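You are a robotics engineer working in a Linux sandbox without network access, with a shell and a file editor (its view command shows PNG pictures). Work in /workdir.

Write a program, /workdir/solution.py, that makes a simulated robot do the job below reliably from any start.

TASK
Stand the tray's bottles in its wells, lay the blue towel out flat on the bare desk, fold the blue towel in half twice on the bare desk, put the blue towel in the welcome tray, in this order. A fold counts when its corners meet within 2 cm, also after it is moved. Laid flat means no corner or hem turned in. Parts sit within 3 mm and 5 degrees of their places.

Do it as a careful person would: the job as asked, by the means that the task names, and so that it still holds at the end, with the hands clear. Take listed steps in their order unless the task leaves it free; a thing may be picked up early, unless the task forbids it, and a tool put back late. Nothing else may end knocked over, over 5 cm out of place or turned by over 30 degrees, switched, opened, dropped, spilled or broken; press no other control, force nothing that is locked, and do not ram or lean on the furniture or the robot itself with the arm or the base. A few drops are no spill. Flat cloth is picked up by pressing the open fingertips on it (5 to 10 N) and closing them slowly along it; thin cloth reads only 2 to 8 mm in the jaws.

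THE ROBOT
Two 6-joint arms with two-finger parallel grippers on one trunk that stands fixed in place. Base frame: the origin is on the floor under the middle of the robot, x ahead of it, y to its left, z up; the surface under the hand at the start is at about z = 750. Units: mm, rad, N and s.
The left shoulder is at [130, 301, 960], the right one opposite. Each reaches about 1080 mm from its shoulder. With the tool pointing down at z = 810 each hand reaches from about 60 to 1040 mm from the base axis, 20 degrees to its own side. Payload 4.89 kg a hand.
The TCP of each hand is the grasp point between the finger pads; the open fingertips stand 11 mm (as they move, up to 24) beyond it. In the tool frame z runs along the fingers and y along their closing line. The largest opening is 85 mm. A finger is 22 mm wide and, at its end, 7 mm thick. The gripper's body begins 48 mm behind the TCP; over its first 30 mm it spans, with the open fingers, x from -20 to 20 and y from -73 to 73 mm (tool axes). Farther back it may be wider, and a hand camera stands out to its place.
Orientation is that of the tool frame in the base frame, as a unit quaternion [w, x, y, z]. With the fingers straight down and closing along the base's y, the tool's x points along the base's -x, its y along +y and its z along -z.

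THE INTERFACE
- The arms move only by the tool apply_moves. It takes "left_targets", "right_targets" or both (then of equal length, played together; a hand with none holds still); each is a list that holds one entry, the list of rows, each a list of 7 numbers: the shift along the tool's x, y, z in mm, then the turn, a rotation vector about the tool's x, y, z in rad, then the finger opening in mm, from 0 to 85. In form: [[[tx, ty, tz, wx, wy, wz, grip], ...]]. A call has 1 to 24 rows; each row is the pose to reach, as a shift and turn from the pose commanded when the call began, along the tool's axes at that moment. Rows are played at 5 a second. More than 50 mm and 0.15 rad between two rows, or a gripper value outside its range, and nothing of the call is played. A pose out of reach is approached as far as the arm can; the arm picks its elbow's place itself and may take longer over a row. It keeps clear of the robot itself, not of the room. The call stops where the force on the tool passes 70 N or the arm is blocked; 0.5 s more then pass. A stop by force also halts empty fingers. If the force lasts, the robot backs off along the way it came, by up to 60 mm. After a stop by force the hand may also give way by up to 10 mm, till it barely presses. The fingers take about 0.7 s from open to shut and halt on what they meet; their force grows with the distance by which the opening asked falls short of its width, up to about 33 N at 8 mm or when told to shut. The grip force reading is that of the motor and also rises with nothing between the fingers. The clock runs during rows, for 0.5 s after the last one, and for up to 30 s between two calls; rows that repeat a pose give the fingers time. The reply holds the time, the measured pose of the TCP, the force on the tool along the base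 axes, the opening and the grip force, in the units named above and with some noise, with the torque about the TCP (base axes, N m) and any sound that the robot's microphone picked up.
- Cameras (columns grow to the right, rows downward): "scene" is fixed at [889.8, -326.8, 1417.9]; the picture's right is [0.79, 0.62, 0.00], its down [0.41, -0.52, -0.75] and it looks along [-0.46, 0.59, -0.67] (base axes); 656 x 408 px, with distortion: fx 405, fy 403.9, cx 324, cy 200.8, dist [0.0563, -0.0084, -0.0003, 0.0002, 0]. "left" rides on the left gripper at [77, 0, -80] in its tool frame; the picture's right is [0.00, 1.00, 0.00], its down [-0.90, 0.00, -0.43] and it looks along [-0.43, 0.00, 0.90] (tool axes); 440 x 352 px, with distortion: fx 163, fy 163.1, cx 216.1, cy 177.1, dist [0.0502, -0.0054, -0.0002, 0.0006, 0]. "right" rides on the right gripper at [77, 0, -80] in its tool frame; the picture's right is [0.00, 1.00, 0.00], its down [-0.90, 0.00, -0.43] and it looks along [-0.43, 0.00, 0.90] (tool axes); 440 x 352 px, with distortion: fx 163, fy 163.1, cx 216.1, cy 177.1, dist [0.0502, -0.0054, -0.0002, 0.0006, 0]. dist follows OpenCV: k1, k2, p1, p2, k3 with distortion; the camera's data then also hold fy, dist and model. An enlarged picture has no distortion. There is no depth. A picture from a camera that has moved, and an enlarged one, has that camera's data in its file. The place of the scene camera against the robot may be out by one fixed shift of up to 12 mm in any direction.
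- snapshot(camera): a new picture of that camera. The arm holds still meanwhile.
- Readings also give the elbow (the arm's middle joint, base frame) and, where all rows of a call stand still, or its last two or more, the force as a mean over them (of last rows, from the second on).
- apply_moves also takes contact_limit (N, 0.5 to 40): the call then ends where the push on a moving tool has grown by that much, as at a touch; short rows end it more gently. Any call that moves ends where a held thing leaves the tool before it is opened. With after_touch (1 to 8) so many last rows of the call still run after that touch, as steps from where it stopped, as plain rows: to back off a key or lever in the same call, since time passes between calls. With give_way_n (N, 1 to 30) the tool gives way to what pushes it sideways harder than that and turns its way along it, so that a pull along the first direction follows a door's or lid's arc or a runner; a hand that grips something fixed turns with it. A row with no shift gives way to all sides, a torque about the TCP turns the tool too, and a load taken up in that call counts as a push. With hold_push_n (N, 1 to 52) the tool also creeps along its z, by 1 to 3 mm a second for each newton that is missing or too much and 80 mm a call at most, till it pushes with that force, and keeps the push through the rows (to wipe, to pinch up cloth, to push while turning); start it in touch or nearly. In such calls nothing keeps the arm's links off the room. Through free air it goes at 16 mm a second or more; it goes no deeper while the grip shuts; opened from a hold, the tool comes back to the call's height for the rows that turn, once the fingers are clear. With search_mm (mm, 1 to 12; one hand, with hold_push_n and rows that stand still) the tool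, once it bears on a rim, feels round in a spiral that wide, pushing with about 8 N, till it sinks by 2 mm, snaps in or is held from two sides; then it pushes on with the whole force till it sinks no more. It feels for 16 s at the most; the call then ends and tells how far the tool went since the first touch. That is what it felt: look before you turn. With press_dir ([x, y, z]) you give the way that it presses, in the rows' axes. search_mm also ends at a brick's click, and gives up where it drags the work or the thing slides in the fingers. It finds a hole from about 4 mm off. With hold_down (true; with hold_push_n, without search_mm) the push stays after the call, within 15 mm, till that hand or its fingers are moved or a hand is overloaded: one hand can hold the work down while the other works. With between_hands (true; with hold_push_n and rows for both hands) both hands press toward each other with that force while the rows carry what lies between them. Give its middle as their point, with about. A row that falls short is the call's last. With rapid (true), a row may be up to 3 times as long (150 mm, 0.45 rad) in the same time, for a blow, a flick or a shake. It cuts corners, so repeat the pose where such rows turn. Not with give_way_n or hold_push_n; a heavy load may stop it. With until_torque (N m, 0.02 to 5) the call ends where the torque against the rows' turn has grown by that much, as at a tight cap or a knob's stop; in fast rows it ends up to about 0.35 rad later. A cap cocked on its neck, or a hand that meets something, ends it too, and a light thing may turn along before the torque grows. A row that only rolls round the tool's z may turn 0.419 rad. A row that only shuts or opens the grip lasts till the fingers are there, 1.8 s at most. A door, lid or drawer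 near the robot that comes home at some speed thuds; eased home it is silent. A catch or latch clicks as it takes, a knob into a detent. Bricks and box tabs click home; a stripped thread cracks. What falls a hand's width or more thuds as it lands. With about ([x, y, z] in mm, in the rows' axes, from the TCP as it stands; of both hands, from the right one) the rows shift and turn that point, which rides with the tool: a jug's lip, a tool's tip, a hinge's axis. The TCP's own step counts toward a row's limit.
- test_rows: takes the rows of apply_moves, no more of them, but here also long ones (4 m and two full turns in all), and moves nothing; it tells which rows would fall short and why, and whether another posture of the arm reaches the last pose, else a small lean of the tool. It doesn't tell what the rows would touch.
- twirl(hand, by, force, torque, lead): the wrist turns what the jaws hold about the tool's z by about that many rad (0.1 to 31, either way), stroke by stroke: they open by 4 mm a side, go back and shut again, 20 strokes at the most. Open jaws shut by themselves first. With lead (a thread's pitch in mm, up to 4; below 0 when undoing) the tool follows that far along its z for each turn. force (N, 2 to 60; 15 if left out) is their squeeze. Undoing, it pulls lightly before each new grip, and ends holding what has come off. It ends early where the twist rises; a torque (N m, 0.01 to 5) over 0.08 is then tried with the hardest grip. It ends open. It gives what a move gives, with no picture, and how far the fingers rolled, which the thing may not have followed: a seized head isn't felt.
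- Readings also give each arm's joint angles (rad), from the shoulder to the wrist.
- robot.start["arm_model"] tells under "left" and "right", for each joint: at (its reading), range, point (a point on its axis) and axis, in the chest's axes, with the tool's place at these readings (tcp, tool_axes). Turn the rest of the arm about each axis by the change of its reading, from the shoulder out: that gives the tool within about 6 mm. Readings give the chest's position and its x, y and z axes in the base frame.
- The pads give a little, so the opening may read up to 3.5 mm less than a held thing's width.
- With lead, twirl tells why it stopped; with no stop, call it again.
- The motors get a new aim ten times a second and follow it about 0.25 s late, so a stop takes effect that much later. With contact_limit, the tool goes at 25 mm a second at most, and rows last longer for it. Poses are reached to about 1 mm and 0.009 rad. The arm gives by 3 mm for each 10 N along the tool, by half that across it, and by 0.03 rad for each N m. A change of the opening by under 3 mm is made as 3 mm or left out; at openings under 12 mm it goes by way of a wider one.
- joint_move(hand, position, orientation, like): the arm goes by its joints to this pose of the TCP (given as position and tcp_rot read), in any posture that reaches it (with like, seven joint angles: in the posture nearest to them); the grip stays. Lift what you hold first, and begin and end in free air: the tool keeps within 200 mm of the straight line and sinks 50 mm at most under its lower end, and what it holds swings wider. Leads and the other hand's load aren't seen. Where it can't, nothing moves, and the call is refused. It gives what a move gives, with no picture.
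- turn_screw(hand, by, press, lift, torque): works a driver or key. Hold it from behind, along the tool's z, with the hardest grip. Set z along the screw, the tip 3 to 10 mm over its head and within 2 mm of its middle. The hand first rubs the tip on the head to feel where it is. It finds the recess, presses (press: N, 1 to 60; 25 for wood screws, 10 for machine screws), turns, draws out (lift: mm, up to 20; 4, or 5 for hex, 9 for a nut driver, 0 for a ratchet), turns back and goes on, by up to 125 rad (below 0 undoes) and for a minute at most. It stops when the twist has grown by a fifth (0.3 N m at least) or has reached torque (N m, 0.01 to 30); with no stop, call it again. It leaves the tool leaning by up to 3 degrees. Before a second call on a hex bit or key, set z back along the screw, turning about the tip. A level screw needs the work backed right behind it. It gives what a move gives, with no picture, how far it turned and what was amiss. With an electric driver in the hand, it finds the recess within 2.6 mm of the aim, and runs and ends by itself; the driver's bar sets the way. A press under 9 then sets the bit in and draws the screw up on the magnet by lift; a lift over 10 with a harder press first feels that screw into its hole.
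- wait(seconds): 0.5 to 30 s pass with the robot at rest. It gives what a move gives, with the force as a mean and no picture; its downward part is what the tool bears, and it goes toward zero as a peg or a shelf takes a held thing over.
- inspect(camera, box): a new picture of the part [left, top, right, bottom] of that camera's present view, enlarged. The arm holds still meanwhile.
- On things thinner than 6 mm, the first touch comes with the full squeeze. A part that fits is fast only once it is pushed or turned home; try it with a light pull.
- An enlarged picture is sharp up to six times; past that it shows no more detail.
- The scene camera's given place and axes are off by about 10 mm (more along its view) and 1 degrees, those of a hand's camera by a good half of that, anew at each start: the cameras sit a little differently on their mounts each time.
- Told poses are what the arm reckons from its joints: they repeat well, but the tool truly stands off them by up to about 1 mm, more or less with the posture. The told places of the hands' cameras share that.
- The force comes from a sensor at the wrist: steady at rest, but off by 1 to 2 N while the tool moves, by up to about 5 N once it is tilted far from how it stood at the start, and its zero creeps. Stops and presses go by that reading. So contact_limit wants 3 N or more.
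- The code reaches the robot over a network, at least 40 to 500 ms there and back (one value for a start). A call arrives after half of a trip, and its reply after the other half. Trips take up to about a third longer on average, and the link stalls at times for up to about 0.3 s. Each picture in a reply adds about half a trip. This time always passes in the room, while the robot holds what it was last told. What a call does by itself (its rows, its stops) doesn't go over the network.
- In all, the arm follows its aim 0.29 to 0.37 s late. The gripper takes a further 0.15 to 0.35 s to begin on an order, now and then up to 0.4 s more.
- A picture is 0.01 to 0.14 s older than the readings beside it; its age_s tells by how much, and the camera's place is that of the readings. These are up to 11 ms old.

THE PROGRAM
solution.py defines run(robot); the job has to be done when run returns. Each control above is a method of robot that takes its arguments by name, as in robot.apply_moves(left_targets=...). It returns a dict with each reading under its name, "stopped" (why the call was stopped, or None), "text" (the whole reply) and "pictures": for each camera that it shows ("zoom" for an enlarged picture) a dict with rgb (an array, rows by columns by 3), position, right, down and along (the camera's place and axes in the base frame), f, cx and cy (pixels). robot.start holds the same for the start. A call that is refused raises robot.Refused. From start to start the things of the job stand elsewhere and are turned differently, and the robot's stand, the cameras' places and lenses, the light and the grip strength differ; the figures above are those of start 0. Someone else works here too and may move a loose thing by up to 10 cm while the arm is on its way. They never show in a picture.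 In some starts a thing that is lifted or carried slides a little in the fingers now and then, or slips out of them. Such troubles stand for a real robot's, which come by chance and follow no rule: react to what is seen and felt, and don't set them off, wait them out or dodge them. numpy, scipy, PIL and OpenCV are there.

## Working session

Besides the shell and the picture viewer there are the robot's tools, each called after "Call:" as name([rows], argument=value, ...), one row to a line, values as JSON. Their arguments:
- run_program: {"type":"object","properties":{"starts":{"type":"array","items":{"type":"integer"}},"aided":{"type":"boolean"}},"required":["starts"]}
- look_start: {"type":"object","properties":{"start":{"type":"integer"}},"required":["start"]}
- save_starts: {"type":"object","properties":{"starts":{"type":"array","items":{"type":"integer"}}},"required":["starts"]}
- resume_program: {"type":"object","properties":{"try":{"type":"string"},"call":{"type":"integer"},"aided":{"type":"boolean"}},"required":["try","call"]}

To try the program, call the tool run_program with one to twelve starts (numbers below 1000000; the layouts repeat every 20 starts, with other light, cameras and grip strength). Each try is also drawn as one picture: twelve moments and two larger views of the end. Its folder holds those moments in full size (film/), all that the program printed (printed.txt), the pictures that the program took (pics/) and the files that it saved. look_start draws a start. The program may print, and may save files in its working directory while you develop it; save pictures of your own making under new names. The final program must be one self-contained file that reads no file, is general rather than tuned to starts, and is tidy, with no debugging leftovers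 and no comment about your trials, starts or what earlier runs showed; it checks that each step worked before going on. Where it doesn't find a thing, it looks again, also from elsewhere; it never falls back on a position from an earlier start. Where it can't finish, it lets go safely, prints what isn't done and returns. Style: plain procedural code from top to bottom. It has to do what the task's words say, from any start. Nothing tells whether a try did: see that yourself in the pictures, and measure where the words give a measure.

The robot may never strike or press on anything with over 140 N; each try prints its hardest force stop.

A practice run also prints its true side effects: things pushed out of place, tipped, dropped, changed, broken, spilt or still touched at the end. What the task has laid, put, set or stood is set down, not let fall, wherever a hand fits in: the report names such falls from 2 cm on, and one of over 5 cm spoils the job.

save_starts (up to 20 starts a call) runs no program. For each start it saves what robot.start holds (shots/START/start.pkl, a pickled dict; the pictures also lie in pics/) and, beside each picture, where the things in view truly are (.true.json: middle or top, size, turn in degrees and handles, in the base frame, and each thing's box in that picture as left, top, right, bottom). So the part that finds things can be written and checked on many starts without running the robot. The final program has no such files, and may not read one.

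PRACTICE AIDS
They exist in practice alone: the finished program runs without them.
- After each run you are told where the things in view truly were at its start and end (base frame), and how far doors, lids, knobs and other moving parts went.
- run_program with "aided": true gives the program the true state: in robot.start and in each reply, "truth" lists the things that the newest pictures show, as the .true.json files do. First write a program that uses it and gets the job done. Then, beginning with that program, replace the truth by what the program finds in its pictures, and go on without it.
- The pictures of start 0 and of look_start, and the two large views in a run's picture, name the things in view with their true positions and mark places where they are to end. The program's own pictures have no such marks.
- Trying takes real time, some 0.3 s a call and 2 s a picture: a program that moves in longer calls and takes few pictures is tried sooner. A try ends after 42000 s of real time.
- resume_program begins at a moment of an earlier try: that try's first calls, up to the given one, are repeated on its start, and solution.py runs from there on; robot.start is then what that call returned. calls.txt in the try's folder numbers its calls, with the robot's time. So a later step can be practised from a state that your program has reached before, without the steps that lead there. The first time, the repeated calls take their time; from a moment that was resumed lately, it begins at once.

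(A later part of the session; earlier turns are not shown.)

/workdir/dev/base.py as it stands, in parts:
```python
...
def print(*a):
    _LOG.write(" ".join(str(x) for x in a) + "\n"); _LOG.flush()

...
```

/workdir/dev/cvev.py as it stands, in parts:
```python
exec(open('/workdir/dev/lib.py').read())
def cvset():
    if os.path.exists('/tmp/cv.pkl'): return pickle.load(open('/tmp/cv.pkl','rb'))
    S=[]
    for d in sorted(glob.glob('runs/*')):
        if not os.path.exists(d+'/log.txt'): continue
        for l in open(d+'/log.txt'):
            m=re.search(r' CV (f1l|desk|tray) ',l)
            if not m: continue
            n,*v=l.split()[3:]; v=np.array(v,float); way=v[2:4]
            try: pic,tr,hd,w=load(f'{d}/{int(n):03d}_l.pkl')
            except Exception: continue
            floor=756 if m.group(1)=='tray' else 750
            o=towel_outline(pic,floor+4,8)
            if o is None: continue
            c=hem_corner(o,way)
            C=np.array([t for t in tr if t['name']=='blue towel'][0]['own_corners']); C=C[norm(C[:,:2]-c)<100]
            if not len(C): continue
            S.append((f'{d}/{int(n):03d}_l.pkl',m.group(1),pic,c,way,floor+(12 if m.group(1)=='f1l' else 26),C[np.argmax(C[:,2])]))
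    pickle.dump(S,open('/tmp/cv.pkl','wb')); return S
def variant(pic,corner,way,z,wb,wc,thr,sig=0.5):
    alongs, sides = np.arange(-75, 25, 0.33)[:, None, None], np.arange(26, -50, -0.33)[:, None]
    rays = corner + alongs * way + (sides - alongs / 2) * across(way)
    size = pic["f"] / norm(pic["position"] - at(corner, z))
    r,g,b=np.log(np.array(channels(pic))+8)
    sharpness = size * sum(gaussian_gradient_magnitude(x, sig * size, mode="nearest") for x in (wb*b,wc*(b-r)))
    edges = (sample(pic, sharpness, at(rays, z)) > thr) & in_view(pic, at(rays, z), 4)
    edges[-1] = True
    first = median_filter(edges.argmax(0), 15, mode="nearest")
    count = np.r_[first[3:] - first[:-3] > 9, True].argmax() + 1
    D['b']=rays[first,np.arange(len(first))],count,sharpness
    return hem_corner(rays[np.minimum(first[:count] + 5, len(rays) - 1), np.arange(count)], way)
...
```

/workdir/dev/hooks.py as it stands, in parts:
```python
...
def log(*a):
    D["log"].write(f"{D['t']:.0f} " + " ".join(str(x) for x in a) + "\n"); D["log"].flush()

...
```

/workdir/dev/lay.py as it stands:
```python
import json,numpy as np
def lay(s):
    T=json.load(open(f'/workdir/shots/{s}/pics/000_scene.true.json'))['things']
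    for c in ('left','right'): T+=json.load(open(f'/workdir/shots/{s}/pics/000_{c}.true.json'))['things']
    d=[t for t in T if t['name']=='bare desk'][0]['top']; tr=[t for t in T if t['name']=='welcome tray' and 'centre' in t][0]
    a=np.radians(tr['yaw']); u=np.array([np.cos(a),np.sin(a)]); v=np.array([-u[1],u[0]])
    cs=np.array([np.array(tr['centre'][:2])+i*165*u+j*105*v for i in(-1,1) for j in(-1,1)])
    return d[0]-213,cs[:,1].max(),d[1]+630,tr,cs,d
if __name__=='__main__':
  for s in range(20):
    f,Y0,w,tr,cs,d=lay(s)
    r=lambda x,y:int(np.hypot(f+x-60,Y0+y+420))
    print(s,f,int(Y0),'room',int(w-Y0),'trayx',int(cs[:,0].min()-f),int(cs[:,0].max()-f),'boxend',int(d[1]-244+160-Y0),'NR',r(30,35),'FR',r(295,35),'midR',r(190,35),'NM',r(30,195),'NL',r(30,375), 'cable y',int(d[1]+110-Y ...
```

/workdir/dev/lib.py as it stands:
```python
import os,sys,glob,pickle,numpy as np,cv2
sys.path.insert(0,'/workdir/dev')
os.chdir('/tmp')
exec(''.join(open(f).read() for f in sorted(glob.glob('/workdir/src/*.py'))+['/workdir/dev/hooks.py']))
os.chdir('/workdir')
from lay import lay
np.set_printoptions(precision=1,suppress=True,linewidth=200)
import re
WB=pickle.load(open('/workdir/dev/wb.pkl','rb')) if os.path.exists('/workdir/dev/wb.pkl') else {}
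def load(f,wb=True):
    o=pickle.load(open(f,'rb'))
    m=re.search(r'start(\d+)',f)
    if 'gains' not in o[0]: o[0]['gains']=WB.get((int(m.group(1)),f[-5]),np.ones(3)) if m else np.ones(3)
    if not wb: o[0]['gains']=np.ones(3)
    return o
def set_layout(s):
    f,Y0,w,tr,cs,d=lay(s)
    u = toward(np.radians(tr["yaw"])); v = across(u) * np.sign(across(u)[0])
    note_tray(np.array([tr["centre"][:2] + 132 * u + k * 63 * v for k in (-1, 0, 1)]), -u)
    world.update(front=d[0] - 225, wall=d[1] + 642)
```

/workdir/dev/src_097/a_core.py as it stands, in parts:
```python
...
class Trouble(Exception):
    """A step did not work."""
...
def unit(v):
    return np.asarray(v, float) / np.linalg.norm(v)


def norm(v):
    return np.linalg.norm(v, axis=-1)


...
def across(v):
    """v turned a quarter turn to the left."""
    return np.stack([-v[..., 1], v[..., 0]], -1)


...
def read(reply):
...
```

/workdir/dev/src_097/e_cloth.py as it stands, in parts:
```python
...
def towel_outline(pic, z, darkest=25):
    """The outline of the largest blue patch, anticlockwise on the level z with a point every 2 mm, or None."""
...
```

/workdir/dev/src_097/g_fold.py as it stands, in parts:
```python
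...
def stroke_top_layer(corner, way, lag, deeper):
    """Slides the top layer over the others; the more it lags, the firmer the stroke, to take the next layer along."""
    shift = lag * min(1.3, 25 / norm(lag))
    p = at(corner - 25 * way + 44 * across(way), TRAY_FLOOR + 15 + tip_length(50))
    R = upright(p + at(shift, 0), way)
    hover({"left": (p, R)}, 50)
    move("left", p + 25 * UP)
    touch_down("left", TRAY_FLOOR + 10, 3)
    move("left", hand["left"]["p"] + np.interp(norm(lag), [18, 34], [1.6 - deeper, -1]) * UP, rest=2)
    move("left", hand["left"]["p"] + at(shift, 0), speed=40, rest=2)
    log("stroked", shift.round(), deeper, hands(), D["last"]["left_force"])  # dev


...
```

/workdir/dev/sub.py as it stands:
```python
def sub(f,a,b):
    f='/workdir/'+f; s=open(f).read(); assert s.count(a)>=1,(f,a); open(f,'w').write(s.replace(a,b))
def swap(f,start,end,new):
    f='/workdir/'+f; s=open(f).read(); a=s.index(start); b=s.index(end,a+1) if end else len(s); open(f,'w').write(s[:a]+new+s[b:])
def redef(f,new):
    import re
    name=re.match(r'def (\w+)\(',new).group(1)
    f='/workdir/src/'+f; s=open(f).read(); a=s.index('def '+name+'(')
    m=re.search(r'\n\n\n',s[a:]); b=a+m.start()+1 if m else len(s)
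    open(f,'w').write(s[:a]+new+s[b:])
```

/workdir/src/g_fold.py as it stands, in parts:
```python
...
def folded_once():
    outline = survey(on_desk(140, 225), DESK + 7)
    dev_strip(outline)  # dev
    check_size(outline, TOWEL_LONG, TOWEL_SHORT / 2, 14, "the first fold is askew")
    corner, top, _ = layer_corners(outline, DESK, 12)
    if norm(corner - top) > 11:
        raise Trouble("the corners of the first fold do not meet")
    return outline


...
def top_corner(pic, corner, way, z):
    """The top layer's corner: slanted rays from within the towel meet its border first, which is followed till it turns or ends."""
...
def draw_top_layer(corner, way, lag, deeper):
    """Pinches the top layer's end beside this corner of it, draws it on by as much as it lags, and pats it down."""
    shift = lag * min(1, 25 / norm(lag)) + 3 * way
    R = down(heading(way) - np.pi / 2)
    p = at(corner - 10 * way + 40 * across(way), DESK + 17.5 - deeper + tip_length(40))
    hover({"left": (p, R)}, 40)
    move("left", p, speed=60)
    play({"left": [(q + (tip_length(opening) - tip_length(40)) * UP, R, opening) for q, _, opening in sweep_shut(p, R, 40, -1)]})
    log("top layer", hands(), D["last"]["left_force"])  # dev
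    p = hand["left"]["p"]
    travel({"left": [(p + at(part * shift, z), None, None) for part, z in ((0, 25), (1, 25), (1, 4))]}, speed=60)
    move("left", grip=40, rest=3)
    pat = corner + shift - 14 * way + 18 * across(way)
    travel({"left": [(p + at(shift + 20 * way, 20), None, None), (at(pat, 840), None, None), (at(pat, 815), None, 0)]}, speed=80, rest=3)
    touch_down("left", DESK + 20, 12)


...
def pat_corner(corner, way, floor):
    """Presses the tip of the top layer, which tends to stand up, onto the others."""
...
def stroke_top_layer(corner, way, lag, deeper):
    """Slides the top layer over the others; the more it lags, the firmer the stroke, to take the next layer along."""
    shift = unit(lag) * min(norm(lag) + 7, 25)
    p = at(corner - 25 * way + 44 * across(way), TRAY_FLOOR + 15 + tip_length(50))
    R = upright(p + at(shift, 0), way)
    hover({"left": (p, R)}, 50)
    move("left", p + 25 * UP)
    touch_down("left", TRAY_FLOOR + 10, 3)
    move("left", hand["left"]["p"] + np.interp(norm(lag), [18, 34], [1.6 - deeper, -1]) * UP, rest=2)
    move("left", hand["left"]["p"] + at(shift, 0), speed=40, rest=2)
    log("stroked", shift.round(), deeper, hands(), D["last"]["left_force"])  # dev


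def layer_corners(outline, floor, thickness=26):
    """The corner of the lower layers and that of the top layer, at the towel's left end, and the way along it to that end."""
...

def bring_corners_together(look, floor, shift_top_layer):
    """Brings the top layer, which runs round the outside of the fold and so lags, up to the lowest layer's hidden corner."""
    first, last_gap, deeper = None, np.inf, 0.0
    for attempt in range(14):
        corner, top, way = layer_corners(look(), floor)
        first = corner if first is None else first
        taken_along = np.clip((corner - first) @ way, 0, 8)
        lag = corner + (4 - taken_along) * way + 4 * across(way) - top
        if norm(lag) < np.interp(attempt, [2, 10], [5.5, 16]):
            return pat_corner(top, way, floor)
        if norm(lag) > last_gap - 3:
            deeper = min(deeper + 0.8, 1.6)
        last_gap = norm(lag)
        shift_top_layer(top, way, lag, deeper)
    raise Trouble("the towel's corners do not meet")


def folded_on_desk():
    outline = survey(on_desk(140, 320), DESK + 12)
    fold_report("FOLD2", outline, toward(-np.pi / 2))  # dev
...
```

```bash
cd /workdir && cat > /tmp/bot5.py <<'E'
__name__='x'
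exec(open('/workdir/dev/cvev.py').read())
S=cvset()
R=[]
for f,k,pic,c,way,z,t in S:
    if k=='f1l' or f[5:8]<'069': continue
    tr=load(f)[1]
    C=np.array([t for t in tr if t['name']=='blue towel'][0]['own_corners']); C=C[np.argsort(C[:,2])]
    fs=sorted(glob.glob(os.path.dirname(f)+'/*.pkl')); sp=load(fs[fs.index(f)-1])[0]
    if sp['position'][2]<1100: continue
    floor=z-26
    o=towel_outline(sp,floor+12); seen=towel_outline(pic,floor+4,8)
    R.append((f,k,o,seen,c,top_corner(pic,c,way,z),way,C))
pickle.dump(R,open('/tmp/bot5.pkl','wb')); print(len(R))
E
python3 /tmp/bot5.py; cat > dev/bot6.py <<'E'
exec(open('/workdir/dev/lib.py').read())
R=pickle.load(open('/tmp/bot5.pkl','rb'))
key=None; E={'desk':[],'tray':[]}
I=lambda v:str(np.round(v).astype(int).tolist()).replace(' ','')
for f,k,o,seen,c,top,way,C in R:
    A=np.c_[way,across(way)]
    L=(o-top)@A; band=L[np.abs(L[:,1]-(c-top)@A[:,1]-25)<15,0]
    Sn=(seen-top)@A; side=Sn[Sn[:,0]>band.min()+160,1].min()
    lag=np.array([387+2*band.min(),side+4])
    front=band.max()-min(lag[0],0)
    T=(C[:,:2]-C[3,:2])@A
    E[k].append([*(T[0]-lag),T[0,1]-(c-top)@A[:,1]-3,np.ptp(T[:,0])-front])
    if f[5:8]>='094' and len(sys.argv)>1:
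        if (f[5:17],k)!=key: key=(f[5:17],k); print(); print(*key,end=' ')
        print('lag',I(lag),I(T[0]),'fr',round(front),round(norm(T[:,None]-T).max()),end=' | ')
print()
for k in E: print('zz',k,len(E[k]),np.percentile(E[k],[3,16,50,84,97],axis=0).T.round(1).tolist())
E
python3 dev/bot6.py 1 | sort -k2,2 -s | cut -c1-190
```

```text
267

094_start201 desk lag [30,0] [20,7] fr 22 21 | lag [11,-5] [7,1] fr 5 9 | 
094_start202 desk lag [23,-4] [18,2] fr 17 18 | lag [7,0] [5,5] fr 4 10 | lag [8,-1] [5,5] fr 4 10 | lag [13,-2] [8,1] fr 10 9 | 
094_start204 desk lag [24,-1] [21,5] fr 19 22 | lag [16,-3] [11,2] fr 9 11 | lag [16,-3] [11,2] fr 8 11 | lag [16,-2] [11,2] fr 9 11 | lag [16,-3] [11,2] fr 9 11 | lag [17,-3] [11,2] fr 9 11
094_start207 desk lag [33,-6] [22,0] fr 21 22 | lag [10,0] [8,6] fr 4 11 | 
094_start209 desk lag [8,-2] [10,0] fr 9 12 | 
094_start212 desk lag [28,-8] [26,-10] fr 35 35 | lag [12,0] [5,-1] fr 11 26 | lag [11,-2] [6,-5] fr 10 17 | 
094_start214 desk lag [28,-4] [24,0] fr 21 24 | lag [11,-2] [9,1] fr 6 12 | 
094_start215 desk lag [37,-11] [26,-9] fr 27 27 | lag [11,-2] [10,-1] fr 8 10 | lag [8,-7] [9,-7] fr 8 16 | lag [8,-5] [7,-5] fr 8 11 | 
094_start217 desk lag [34,-4] [23,-2] fr 24 23 | lag [13,5] [11,6] fr 8 13 | lag [1,-4] [0,-5] fr 8 18 | 
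094_start218 desk lag [26,-4] [19,-1] fr 20 19 | lag [8,1] [7,6] fr 6 9 | lag [-1,-4] [0,0] fr 6 7 | 
094_start219 desk lag [21,-7] [12,-1] fr 22 17 | lag [3,1] [2,4] fr 11 12 | 
096_start212 desk lag [25,-5] [20,-7] fr 28 29 | lag [10,2] [5,0] fr 11 23 | lag [5,-3] [0,-5] fr 4 16 | 
098_start400 desk lag [25,-6] [16,-2] fr 24 18 | lag [3,-2] [-1,0] fr 5 7 | 
098_start401 desk lag [33,-5] [24,1] fr 26 24 | lag [14,-1] [8,4] fr 6 10 | 
098_start403 desk lag [25,-2] [22,1] fr 24 22 | lag [8,2] [3,5] fr 4 8 | 
098_start406 desk lag [23,-3] [19,2] fr 20 19 | lag [7,-4] [2,0] fr 5 9 | 
098_start407 desk lag [8,-2] [9,-6] fr 8 12 | lag [0,1] [0,-2] fr 8 10 | 
098_start408 desk lag [30,-5] [24,1] fr 26 24 | lag [9,0] [6,7] fr 4 13 | 
098_start409 desk lag [21,0] [15,9] fr 24 19 | lag [2,3] [-1,12] fr 5 13 | lag [0,5] [-4,9] fr 10 15 | lag [1,3] [-4,6] fr 9 12 | lag [-7,-1] [-8,-1] fr 12 18 | lag [3,1] [-3,0] fr 10 21 | l
098_start410 desk lag [28,-5] [22,0] fr 22 22 | lag [7,1] [6,6] fr 3 11 | lag [9,0] [8,4] fr 10 10 | lag [-1,2] [1,4] fr 8 13 | 
098_start411 desk lag [22,-3] [16,-3] fr 19 17 | lag [6,1] [2,1] fr 3 4 | 
098_start414 desk lag [26,-5] [19,-2] fr 21 20 | lag [6,0] [2,1] fr 5 7 | lag [1,0] [0,0] fr 5 6 | 
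098_start417 desk lag [20,-4] [17,4] fr 21 19 | lag [7,-5] [3,3] fr 5 10 | lag [-2,-1] [-5,6] fr 8 16 | 
098_start418 desk lag [22,-5] [16,-2] fr 20 17 | lag [3,0] [2,4] fr 4 9 | 
zz desk 116 [[-22.7, -9.0, -4.5, -0.9, 2.1], [-29.9, -1.0, 3.6, 6.7, 9.6], [-3.7, -2.5, 2.6, 5.9, 8.5], [-7.7, -2.3, 0.4, 2.8, 5.1]]
094_start201 tray lag [29,3] [31,6] fr 31 31 | lag [12,1] [11,1] fr 15 14 | lag [8,-3] [5,-3] fr 9 11 | 
094_start202 tray lag [26,4] [30,5] fr 28 31 | lag [11,3] [13,2] fr 18 17 | lag [2,0] [6,0] fr 11 11 | 
094_start204 tray lag [39,5] [39,8] fr 36 40 | lag [27,3] [18,6] fr 23 19 | lag [20,1] [1,0] fr 14 8 | 
094_start207 tray lag [32,7] [34,12] fr 33 36 | lag [15,4] [13,7] fr 18 17 | lag [17,5] [14,8] fr 19 18 | lag [11,3] [10,6] fr 15 14 | lag [8,2] [8,5] fr 12 12 | 
094_start209 tray lag [28,7] [31,10] fr 26 33 | lag [9,6] [11,4] fr 18 21 | lag [-6,2] [1,-1] fr 15 12 | 
094_start212 tray lag [20,5] [27,2] fr 27 34 | lag [1,1] [5,-4] fr 17 21 | 
094_start214 tray lag [26,6] [27,9] fr 26 29 | lag [2,3] [6,2] fr 13 13 | lag [-1,2] [3,0] fr 14 13 | lag [-7,1] [-6,-3] fr 16 14 | 
094_start215 tray lag [27,1] [30,-1] fr 30 30 | lag [14,-2] [11,-3] fr 16 17 | lag [9,-3] [5,-4] fr 12 15 | 
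094_start217 tray lag [17,2] [19,0] fr 24 26 | lag [-4,0] [-1,-4] fr 16 18 | lag [-5,0] [-1,-4] fr 18 19 | lag [-9,0] [-6,-4] fr 18 19 | 
094_start218 tray lag [17,-5] [18,-1] fr 23 26 | lag [0,-3] [1,3] fr 16 18 | lag [-6,-1] [-7,5] fr 15 18 | 
094_start219 tray lag [11,5] [16,12] fr 18 20 | lag [6,4] [2,1] fr 18 17 | 
096_start212 tray lag [17,5] [23,4] fr 22 30 | lag [-3,0] [0,-6] fr 19 23 | 
098_start400 tray lag [9,6] [15,6] fr 15 17 | lag [-1,2] [3,-1] fr 9 9 | 
098_start401 tray lag [30,6] [30,13] fr 28 32 | lag [11,1] [8,4] fr 11 10 | lag [2,0] [1,1] fr 9 7 | 
098_start403 tray lag [23,5] [25,12] fr 22 28 | lag [5,5] [6,1] fr 11 11 | lag [1,-3] [1,-8] fr 8 11 | 
098_start406 tray lag [20,5] [23,9] fr 20 25 | lag [6,2] [6,1] fr 9 9 | 
098_start407 tray lag [13,6] [18,7] fr 17 25 | lag [-9,-2] [-4,-7] fr 18 21 | 
098_start408 tray lag [18,5] [21,9] fr 17 22 | lag [7,3] [8,3] fr 14 15 | lag [2,-2] [3,-3] fr 10 10 | 
098_start409 tray lag [-3,-1] [5,-1] fr 15 13 | lag [-11,0] [-4,-1] fr 15 11 | lag [-7,-6] [-1,-10] fr 13 12 | 
098_start410 tray lag [3,5] [12,12] fr 14 17 | lag [-6,2] [-4,-1] fr 20 19 | lag [-5,-11] [-8,-16] fr 17 23 | lag [2,-7] [2,-2] fr 14 20 | lag [-1,0] [3,7] fr 15 17 | lag [-5,-6] [-8,-9] fr 
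098_start411 tray lag [20,6] [22,6] fr 21 23 | lag [-1,3] [2,-1] fr 15 14 | lag [-4,-4] [-4,-8] fr 14 14 | 
098_start414 tray lag [12,5] [15,6] fr 13 17 | lag [1,1] [4,1] fr 8 10 | 
098_start417 tray lag [30,5] [20,20] fr 29 30 | lag [1,6] [-3,7] fr 18 20 | lag [-7,1] [-14,-4] fr 22 29 | lag [-10,-11] [2,-7] fr 21 30 | 
098_start418 tray lag [18,2] [22,1] fr 22 26 | lag [-8,2] [-1,-3] fr 24 17 | lag [-11,0] [-4,-5] fr 22 18 | 
zz tray 151 [[-7.3, -2.6, 1.5, 4.7, 7.8], [-5.6, -4.9, -0.9, 5.1, 7.4], [-6.5, -5.1, -1.4, 3.4, 6.6], [-4.9, -1.6, 1.3, 3.6, 10.4]]
```

```bash
cd /workdir && cat > /tmp/e.py <<'E'
import sys; sys.path.insert(0,'dev')
from sub import *
redef('g_fold.py','''def bring_corners_together(look, floor, shift_top_layer):
    """Brings the lagging top layer up to the lowest layer's corner, which the layers between hide as they are pushed along."""
    corners, last_gap, deeper = [], np.inf, 0.0
    for attempt in range(12):
        corner, top, way = layer_corners(look(), floor)
        corners.append(corner)
        lowest = corners[np.argmin(corners @ way)]
        if norm(corner - lowest) > 17:
            break
        lag = lowest + 4 * way + 4.5 * across(way) - top
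        log("lag", lag.round(), (corner - lowest).round())  # dev
        if norm(lag) < np.interp(attempt, [2, 8], [9, 15]):
            return pat_corner(top, way, floor)
        if norm(lag) > last_gap - 3:
            deeper = min(deeper + 0.8, 1.6)
        last_gap = norm(lag)
        shift_top_layer(top, way, lag, deeper)
    raise Trouble("the towel's corners do not meet")
''')
sub('src/g_fold.py','''    shift = lag * min(1, 25 / norm(lag)) + 3 * way
''','''    shift = lag * min(1.15, 29 / norm(lag))
''')
sub('src/g_fold.py','''    shift = unit(lag) * min(norm(lag) + 7, 25)
''','''    shift = lag * min(1.3, 25 / norm(lag))
''')
sub('src/g_fold.py','norm(corner - top) > 11','norm(corner - top) > 7.5')
E
python3 /tmp/e.py; python3 -c "
import numpy as np
print(np.argmin([np.array([1.,2]),np.array([0.,1])]@np.array([0,1.])))"; dev/b.sh "impatience=1, patience=2000"
```

```text
1
built
```

Call:
run_program(starts=[421,422,425,427,429,430,433,437,438,439,457,458], aided=true)

```text
start 421: the program ran to its end; ended at 1321 s after 513 calls; force stops 0; side effects: none; picture: runs/099_start421/film.png
truly, at the start (base frame, mm): welcome tray middle [497.0, 210.0, 764.0], turned -94.0 degrees; mouthwash bottle middle [485.0, 316.0, 798.0], turned -94.0 degrees; mouthwash bottle middle [525.0, 241.0, 798.0], turned -94.0 degrees; mouthwash bottle middle [479.0, 172.0, 798.0], turned -94.0 degrees; blue towel middle [519.0, 466.0, 772.0], its own corners [[527.0, 509.0, 753.0], [595.0, 401.0, 753.0], [514.0, 347.0, 790.0], [412.0, 546.0, 753.0]], 30% lying open; bare desk top [565.0, 294.0, 750.0], turned -90.0 degrees; welcome tray top [500.0, 243.0, 756.0], turned -94.0 degrees; white box middle [763.0, 50.0, 825.0], turned -93.0 degrees
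truly, at the end (base frame, mm): welcome tray middle [497.0, 210.0, 764.0], turned -94.0 degrees; mouthwash bottle middle [423.0, 84.0, 798.0], turned -102.0 degrees; mouthwash bottle middle [486.0, 79.0, 798.0], turned -98.0 degrees; mouthwash bottle middle [550.0, 74.0, 798.0], turned -101.0 degrees; blue towel middle [501.0, 261.0, 768.0], its own corners [[564.0, 357.0, 759.0], [575.0, 349.0, 775.0], [563.0, 360.0, 772.0], [570.0, 361.0, 764.0]], 26% lying open; bare desk top [565.0, 294.0, 750.0], turned -90.0 degrees; welcome tray top [500.0, 243.0, 756.0], turned -94.0 degrees; white box middle [763.0, 50.0, 825.0], turned -93.0 degrees
Setback: stopped in row 5 (right hand): the held thing left the tool; the commanded pose is now the measured one
Setback: stopped in row 14 (right hand): the held thing left the tool; the commanded pose is now the measured one
Setback: stopped in row 7 (right hand): the held thing left the tool; the commanded pose is now the measured one
Done.

start 422: the program ran to its end; ended at 552 s after 244 calls; force stops 0; side effects: none; picture: runs/099_start422/film.png
truly, at the start (base frame, mm): welcome tray middle [623.0, 103.0, 764.0], turned -93.0 degrees; mouthwash bottle middle [609.0, 209.0, 798.0], turned -93.0 degrees; mouthwash bottle middle [650.0, 135.0, 798.0], turned -93.0 degrees; mouthwash bottle middle [606.0, 65.0, 798.0], turned -93.0 degrees; blue towel middle [659.0, 470.0, 771.0], its own corners [[663.0, 517.0, 753.0], [739.0, 413.0, 753.0], [665.0, 345.0, 756.0], [552.0, 554.0, 753.0]], 30% lying open; bare desk top [715.0, 294.0, 750.0], turned -90.0 degrees; welcome tray top [625.0, 136.0, 756.0], turned -93.0 degrees; white box middle [913.0, 50.0, 825.0], turned -93.0 degrees
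truly, at the end (base frame, mm): welcome tray middle [623.0, 103.0, 764.0], turned -93.0 degrees; mouthwash bottle middle [552.0, -25.0, 798.0], turned -103.0 degrees; mouthwash bottle middle [616.0, -28.0, 798.0], turned -86.0 degrees; mouthwash bottle middle [681.0, -31.0, 798.0], turned -97.0 degrees; blue towel middle [627.0, 151.0, 768.0], its own corners [[694.0, 244.0, 759.0], [699.0, 241.0, 777.0], [692.0, 245.0, 773.0], [695.0, 256.0, 761.0]], 27% lying open; bare desk top [715.0, 294.0, 750.0], turned -90.0 degrees; welcome tray top [625.0, 136.0, 756.0], turned -93.0 degrees; white box middle [913.0, 50.0, 825.0], turned -93.0 degrees
Done.

start 425: the program ran to its end; ended at 748 s after 317 calls; force stops 0; side effects: none; picture: runs/099_start425/film.png
truly, at the start (base frame, mm): welcome tray middle [583.0, 102.0, 764.0], turned -92.0 degrees; mouthwash bottle middle [566.0, 208.0, 798.0], turned -92.0 degrees; mouthwash bottle middle [609.0, 134.0, 798.0], turned -92.0 degrees; mouthwash bottle middle [567.0, 64.0, 798.0], turned -92.0 degrees; blue towel middle [609.0, 477.0, 771.0], its own corners [[613.0, 524.0, 753.0], [680.0, 412.0, 753.0], [613.0, 358.0, 755.0], [502.0, 563.0, 753.0]], 29% lying open; bare desk top [665.0, 294.0, 750.0], turned -90.0 degrees; welcome tray top [584.0, 135.0, 756.0], turned -92.0 degrees; white box middle [863.0, 50.0, 825.0], turned -93.0 degrees
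truly, at the end (base frame, mm): welcome tray middle [583.0, 102.0, 764.0], turned -92.0 degrees; mouthwash bottle middle [514.0, -27.0, 798.0], turned -96.0 degrees; mouthwash bottle middle [578.0, -30.0, 798.0], turned -95.0 degrees; mouthwash bottle middle [643.0, -31.0, 798.0], turned -103.0 degrees; blue towel middle [581.0, 145.0, 768.0], its own corners [[644.0, 244.0, 763.0], [646.0, 243.0, 771.0], [653.0, 236.0, 778.0], [648.0, 238.0, 759.0]], 26% lying open; bare desk top [665.0, 294.0, 750.0], turned -90.0 degrees; welcome tray top [584.0, 135.0, 756.0], turned -92.0 degrees; white box middle [863.0, 50.0, 825.0], turned -93.0 degrees
Setback: the corners of the first fold do not meet
Done.

start 427: the program ran to its end; ended at 1299 s after 520 calls; force stops 0; side effects: none; picture: runs/099_start427/film.png
truly, at the start (base frame, mm): welcome tray middle [584.0, 155.0, 764.0], turned -91.0 degrees; mouthwash bottle middle [565.0, 260.0, 798.0], turned -91.0 degrees; mouthwash bottle middle [609.0, 187.0, 798.0], turned -91.0 degrees; mouthwash bottle middle [568.0, 116.0, 798.0], turned -91.0 degrees; blue towel middle [653.0, 527.0, 771.0], its own corners [[661.0, 571.0, 753.0], [729.0, 460.0, 753.0], [662.0, 410.0, 755.0], [546.0, 605.0, 753.0]], 30% lying open; bare desk top [665.0, 344.0, 750.0], turned -90.0 degrees; welcome tray top [584.0, 188.0, 756.0], turned -91.0 degrees
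truly, at the end (base frame, mm): welcome tray middle [583.0, 154.0, 764.0], turned -91.0 degrees; mouthwash bottle middle [518.0, 24.0, 798.0], turned -93.0 degrees; mouthwash bottle middle [582.0, 23.0, 798.0], turned -91.0 degrees; mouthwash bottle middle [647.0, 22.0, 798.0], turned -100.0 degrees; blue towel middle [584.0, 209.0, 768.0], its own corners [[651.0, 310.0, 762.0], [640.0, 310.0, 770.0], [652.0, 300.0, 777.0], [640.0, 310.0, 759.0]], 26% lying open; bare desk top [665.0, 344.0, 750.0], turned -90.0 degrees; welcome tray top [584.0, 187.0, 756.0], turned -91.0 degrees; white box middle [863.0, 100.0, 825.0], turned -93.0 degrees
Setback: the second fold is askew
Setback: the jaws did not catch both layers
Done.

start 429: the program ran to its end; ended at 1040 s after 385 calls; force stops 0; side effects: none; picture: runs/099_start429/film.png
truly, at the start (base frame, mm): welcome tray middle [634.0, 104.0, 764.0], turned -85.0 degrees; mouthwash bottle middle [605.0, 207.0, 798.0], turned -85.0 degrees; mouthwash bottle middle [656.0, 140.0, 798.0], turned -85.0 degrees; mouthwash bottle middle [623.0, 64.0, 798.0], turned -85.0 degrees; blue towel middle [661.0, 470.0, 770.0], its own corners [[664.0, 518.0, 753.0], [737.0, 417.0, 754.0], [690.0, 352.0, 753.0], [551.0, 549.0, 754.0]], 31% lying open; bare desk top [715.0, 294.0, 750.0], turned -90.0 degrees; welcome tray top [631.0, 137.0, 756.0], turned -85.0 degrees
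truly, at the end (base frame, mm): welcome tray middle [634.0, 104.0, 764.0], turned -85.0 degrees; mouthwash bottle middle [582.0, -32.0, 798.0], turned -78.0 degrees; mouthwash bottle middle [646.0, -26.0, 798.0], turned -78.0 degrees; mouthwash bottle middle [710.0, -21.0, 798.0], turned -93.0 degrees; blue towel middle [633.0, 148.0, 768.0], its own corners [[693.0, 249.0, 759.0], [692.0, 243.0, 778.0], [694.0, 251.0, 772.0], [696.0, 251.0, 765.0]], 26% lying open; bare desk top [715.0, 294.0, 750.0], turned -90.0 degrees; welcome tray top [631.0, 137.0, 756.0], turned -85.0 degrees; white box middle [913.0, 50.0, 825.0], turned -93.0 degrees
Done.

start 430: the program ran to its end; ended at 425 s after 207 calls; force stops 0; side effects: none; picture: runs/099_start430/film.png
truly, at the start (base frame, mm): welcome tray middle [641.0, 37.0, 764.0], turned -94.0 degrees; mouthwash bottle middle [628.0, 143.0, 798.0], turned -94.0 degrees; mouthwash bottle middle [668.0, 68.0, 798.0], turned -94.0 degrees; mouthwash bottle middle [623.0, -1.0, 798.0], turned -94.0 degrees; blue towel middle [680.0, 340.0, 770.0], its own corners [[684.0, 387.0, 753.0], [760.0, 283.0, 753.0], [686.0, 214.0, 756.0], [574.0, 422.0, 753.0]], 30% lying open; bare desk top [715.0, 144.0, 750.0], turned -90.0 degrees; welcome tray top [643.0, 70.0, 756.0], turned -94.0 degrees
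truly, at the end (base frame, mm): welcome tray middle [641.0, 37.0, 764.0], turned -94.0 degrees; mouthwash bottle middle [568.0, -90.0, 798.0], turned -101.0 degrees; mouthwash bottle middle [632.0, -94.0, 798.0], turned -87.0 degrees; mouthwash bottle middle [695.0, -98.0, 798.0], turned -100.0 degrees; blue towel middle [644.0, 80.0, 768.0], its own corners [[711.0, 176.0, 759.0], [715.0, 169.0, 775.0], [706.0, 179.0, 771.0], [716.0, 180.0, 764.0]], 27% lying open; bare desk top [715.0, 144.0, 750.0], turned -90.0 degrees; welcome tray top [643.0, 70.0, 756.0], turned -94.0 degrees; white box middle [912.0, -100.0, 825.0], turned -93.0 degrees
Done.

start 433: the program ran to its end; ended at 983 s after 426 calls; force stops 0; side effects: none; picture: runs/099_start433/film.png
truly, at the start (base frame, mm): welcome tray middle [517.0, 40.0, 764.0], turned -90.0 degrees; mouthwash bottle middle [496.0, 145.0, 798.0], turned -90.0 degrees; mouthwash bottle middle [542.0, 73.0, 798.0], turned -90.0 degrees; mouthwash bottle middle [502.0, 1.0, 798.0], turned -90.0 degrees; blue towel middle [605.0, 416.0, 771.0], its own corners [[613.0, 463.0, 753.0], [676.0, 350.0, 754.0], [613.0, 300.0, 755.0], [508.0, 508.0, 753.0]], 30% lying open; bare desk top [615.0, 244.0, 750.0], turned -90.0 degrees; welcome tray top [517.0, 73.0, 756.0], turned -90.0 degrees; white box middle [812.0, 0.0, 825.0], turned -93.0 degrees
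truly, at the end (base frame, mm): welcome tray middle [517.0, 40.0, 764.0], turned -90.0 degrees; mouthwash bottle middle [453.0, -91.0, 798.0], turned -91.0 degrees; mouthwash bottle middle [517.0, -92.0, 798.0], turned -91.0 degrees; mouthwash bottle middle [581.0, -92.0, 798.0], turned -100.0 degrees; blue towel middle [518.0, 90.0, 768.0], its own corners [[581.0, 184.0, 759.0], [581.0, 189.0, 777.0], [573.0, 197.0, 764.0], [585.0, 186.0, 765.0]], 26% lying open; bare desk top [615.0, 244.0, 750.0], turned -90.0 degrees; welcome tray top [517.0, 73.0, 756.0], turned -90.0 degrees; white box middle [812.0, 0.0, 825.0], turned -93.0 degrees
Setback: the corners of the first fold do not meet
Setback: the corners of the first fold do not meet
Done.

start 437: the program ran to its end; ended at 1669 s after 670 calls; force stops 0; side effects: none; picture: runs/099_start437/film.png
truly, at the start (base frame, mm): welcome tray middle [580.0, 159.0, 764.0], turned 94.0 degrees; mouthwash bottle middle [607.0, 55.0, 798.0], turned 94.0 degrees; mouthwash bottle middle [557.0, 124.0, 798.0], turned 94.0 degrees; mouthwash bottle middle [592.0, 199.0, 798.0], turned 94.0 degrees; blue towel middle [618.0, 460.0, 771.0], its own corners [[625.0, 508.0, 753.0], [696.0, 398.0, 753.0], [622.0, 340.0, 755.0], [516.0, 547.0, 753.0]], 29% lying open; bare desk top [665.0, 294.0, 750.0], turned -90.0 degrees; welcome tray top [582.0, 126.0, 756.0], turned 94.0 degrees
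truly, at the end (base frame, mm): welcome tray middle [580.0, 159.0, 764.0], turned 94.0 degrees; mouthwash bottle middle [507.0, 286.0, 798.0], turned 100.0 degrees; mouthwash bottle middle [571.0, 291.0, 798.0], turned 102.0 degrees; mouthwash bottle middle [634.0, 295.0, 798.0], turned 88.0 degrees; blue towel middle [581.0, 143.0, 770.0], its own corners [[651.0, 238.0, 767.0], [645.0, 238.0, 772.0], [650.0, 235.0, 779.0], [652.0, 228.0, 759.0]], 25% lying open; bare desk top [665.0, 294.0, 750.0], turned -90.0 degrees; welcome tray top [582.0, 126.0, 756.0], turned 94.0 degrees; white box middle [863.0, 50.0, 825.0], turned -93.0 degrees
Setback: the jaws did not catch the towel
Setback: the jaws did not catch the towel
Setback: stopped in row 6 (right hand): the held thing left the tool; the commanded pose is now the measured one
Setback: the towel slipped out of the jaws
Setback: the towel lies on the tray's rim
Done.

start 438: the program ran to its end; ended at 482 s after 225 calls; force stops 0; side effects: none; picture: runs/099_start438/film.png
truly, at the start (base frame, mm): welcome tray middle [558.0, -6.0, 764.0], turned 93.0 degrees; mouthwash bottle middle [583.0, -110.0, 798.0], turned 93.0 degrees; mouthwash bottle middle [534.0, -40.0, 798.0], turned 93.0 degrees; mouthwash bottle middle [571.0, 34.0, 798.0], turned 93.0 degrees; blue towel middle [585.0, 377.0, 771.0], its own corners [[588.0, 424.0, 753.0], [656.0, 312.0, 753.0], [591.0, 261.0, 754.0], [476.0, 460.0, 753.0]], 28% lying open; bare desk top [615.0, 194.0, 750.0], turned -90.0 degrees; welcome tray top [559.0, -39.0, 756.0], turned 93.0 degrees; white box middle [812.0, -50.0, 825.0], turned -93.0 degrees
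truly, at the end (base frame, mm): welcome tray middle [558.0, -6.0, 764.0], turned 93.0 degrees; mouthwash bottle middle [487.0, 122.0, 798.0], turned 98.0 degrees; mouthwash bottle middle [551.0, 126.0, 798.0], turned 101.0 degrees; mouthwash bottle middle [614.0, 129.0, 798.0], turned 84.0 degrees; blue towel middle [565.0, -23.0, 769.0], its own corners [[621.0, 71.0, 759.0], [634.0, 67.0, 774.0], [627.0, 85.0, 770.0], [628.0, 86.0, 764.0]], 26% lying open; bare desk top [615.0, 194.0, 750.0], turned -90.0 degrees; welcome tray top [559.0, -39.0, 756.0], turned 93.0 degrees; white box middle [812.0, -50.0, 825.0], turned -93.0 degrees
Done.

start 439: the program ran to its end; ended at 577 s after 273 calls; force stops 0; side effects: none; picture: runs/099_start439/film.png
truly, at the start (base frame, mm): welcome tray middle [532.0, 152.0, 764.0], turned -93.0 degrees; mouthwash bottle middle [517.0, 258.0, 798.0], turned -93.0 degrees; mouthwash bottle middle [559.0, 184.0, 798.0], turned -93.0 degrees; mouthwash bottle middle [515.0, 114.0, 798.0], turned -93.0 degrees; blue towel middle [585.0, 527.0, 771.0], its own corners [[588.0, 574.0, 753.0], [656.0, 462.0, 753.0], [591.0, 411.0, 754.0], [476.0, 610.0, 753.0]], 28% lying open; bare desk top [615.0, 344.0, 750.0], turned -90.0 degrees; welcome tray top [534.0, 185.0, 756.0], turned -93.0 degrees; white box middle [813.0, 100.0, 825.0], turned -93.0 degrees
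truly, at the end (base frame, mm): welcome tray middle [532.0, 152.0, 764.0], turned -93.0 degrees; mouthwash bottle middle [461.0, 24.0, 798.0], turned -98.0 degrees; mouthwash bottle middle [524.0, 20.0, 798.0], turned -97.0 degrees; mouthwash bottle middle [588.0, 17.0, 798.0], turned -96.0 degrees; blue towel middle [534.0, 195.0, 768.0], its own corners [[606.0, 293.0, 764.0], [596.0, 292.0, 770.0], [603.0, 288.0, 777.0], [601.0, 289.0, 759.0]], 27% lying open; bare desk top [615.0, 344.0, 750.0], turned -90.0 degrees; welcome tray top [534.0, 185.0, 756.0], turned -93.0 degrees; white box middle [813.0, 100.0, 825.0], turned -93.0 degrees
Done.

start 457: the program ran to its end; ended at 556 s after 233 calls; force stops 0; side effects: none; picture: runs/099_start457/film.png
truly, at the start (base frame, mm): welcome tray middle [580.0, 159.0, 764.0], turned 94.0 degrees; mouthwash bottle middle [607.0, 55.0, 798.0], turned 94.0 degrees; mouthwash bottle middle [557.0, 124.0, 798.0], turned 94.0 degrees; mouthwash bottle middle [592.0, 199.0, 798.0], turned 94.0 degrees; blue towel middle [618.0, 460.0, 771.0], its own corners [[625.0, 508.0, 753.0], [695.0, 398.0, 753.0], [622.0, 340.0, 755.0], [515.0, 547.0, 753.0]], 29% lying open; bare desk top [665.0, 294.0, 750.0], turned -90.0 degrees; welcome tray top [582.0, 126.0, 756.0], turned 94.0 degrees; white box middle [862.0, 50.0, 825.0], turned -93.0 degrees
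truly, at the end (base frame, mm): welcome tray middle [580.0, 159.0, 764.0], turned 94.0 degrees; mouthwash bottle middle [507.0, 286.0, 798.0], turned 100.0 degrees; mouthwash bottle middle [571.0, 291.0, 798.0], turned 100.0 degrees; mouthwash bottle middle [635.0, 294.0, 798.0], turned 86.0 degrees; blue towel middle [577.0, 146.0, 769.0], its own corners [[636.0, 242.0, 759.0], [630.0, 245.0, 777.0], [623.0, 252.0, 766.0], [629.0, 252.0, 759.0]], 25% lying open; bare desk top [665.0, 294.0, 750.0], turned -90.0 degrees; welcome tray top [582.0, 126.0, 756.0], turned 94.0 degrees; white box middle [862.0, 50.0, 825.0], turned -93.0 degrees
Done.

start 458: the program ran to its end; ended at 569 s after 224 calls; force stops 0; side effects: none; picture: runs/099_start458/film.png
truly, at the start (base frame, mm): welcome tray middle [558.0, -6.0, 764.0], turned 93.0 degrees; mouthwash bottle middle [583.0, -110.0, 798.0], turned 93.0 degrees; mouthwash bottle middle [534.0, -40.0, 798.0], turned 93.0 degrees; mouthwash bottle middle [571.0, 34.0, 798.0], turned 93.0 degrees; blue towel middle [585.0, 377.0, 771.0], its own corners [[588.0, 424.0, 753.0], [656.0, 312.0, 753.0], [591.0, 261.0, 754.0], [476.0, 460.0, 753.0]], 28% lying open; bare desk top [615.0, 194.0, 750.0], turned -90.0 degrees; welcome tray top [559.0, -39.0, 756.0], turned 93.0 degrees; white box middle [812.0, -50.0, 825.0], turned -93.0 degrees
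truly, at the end (base frame, mm): welcome tray middle [558.0, -6.0, 764.0], turned 93.0 degrees; mouthwash bottle middle [487.0, 122.0, 798.0], turned 102.0 degrees; mouthwash bottle middle [551.0, 126.0, 798.0], turned 98.0 degrees; mouthwash bottle middle [614.0, 130.0, 798.0], turned 87.0 degrees; blue towel middle [563.0, -16.0, 768.0], its own corners [[625.0, 78.0, 759.0], [632.0, 75.0, 775.0], [622.0, 87.0, 774.0], [629.0, 88.0, 766.0]], 26% lying open; bare desk top [615.0, 194.0, 750.0], turned -90.0 degrees; welcome tray top [559.0, -39.0, 756.0], turned 93.0 degrees; white box middle [812.0, -50.0, 825.0], turned -93.0 degrees
Done.
```

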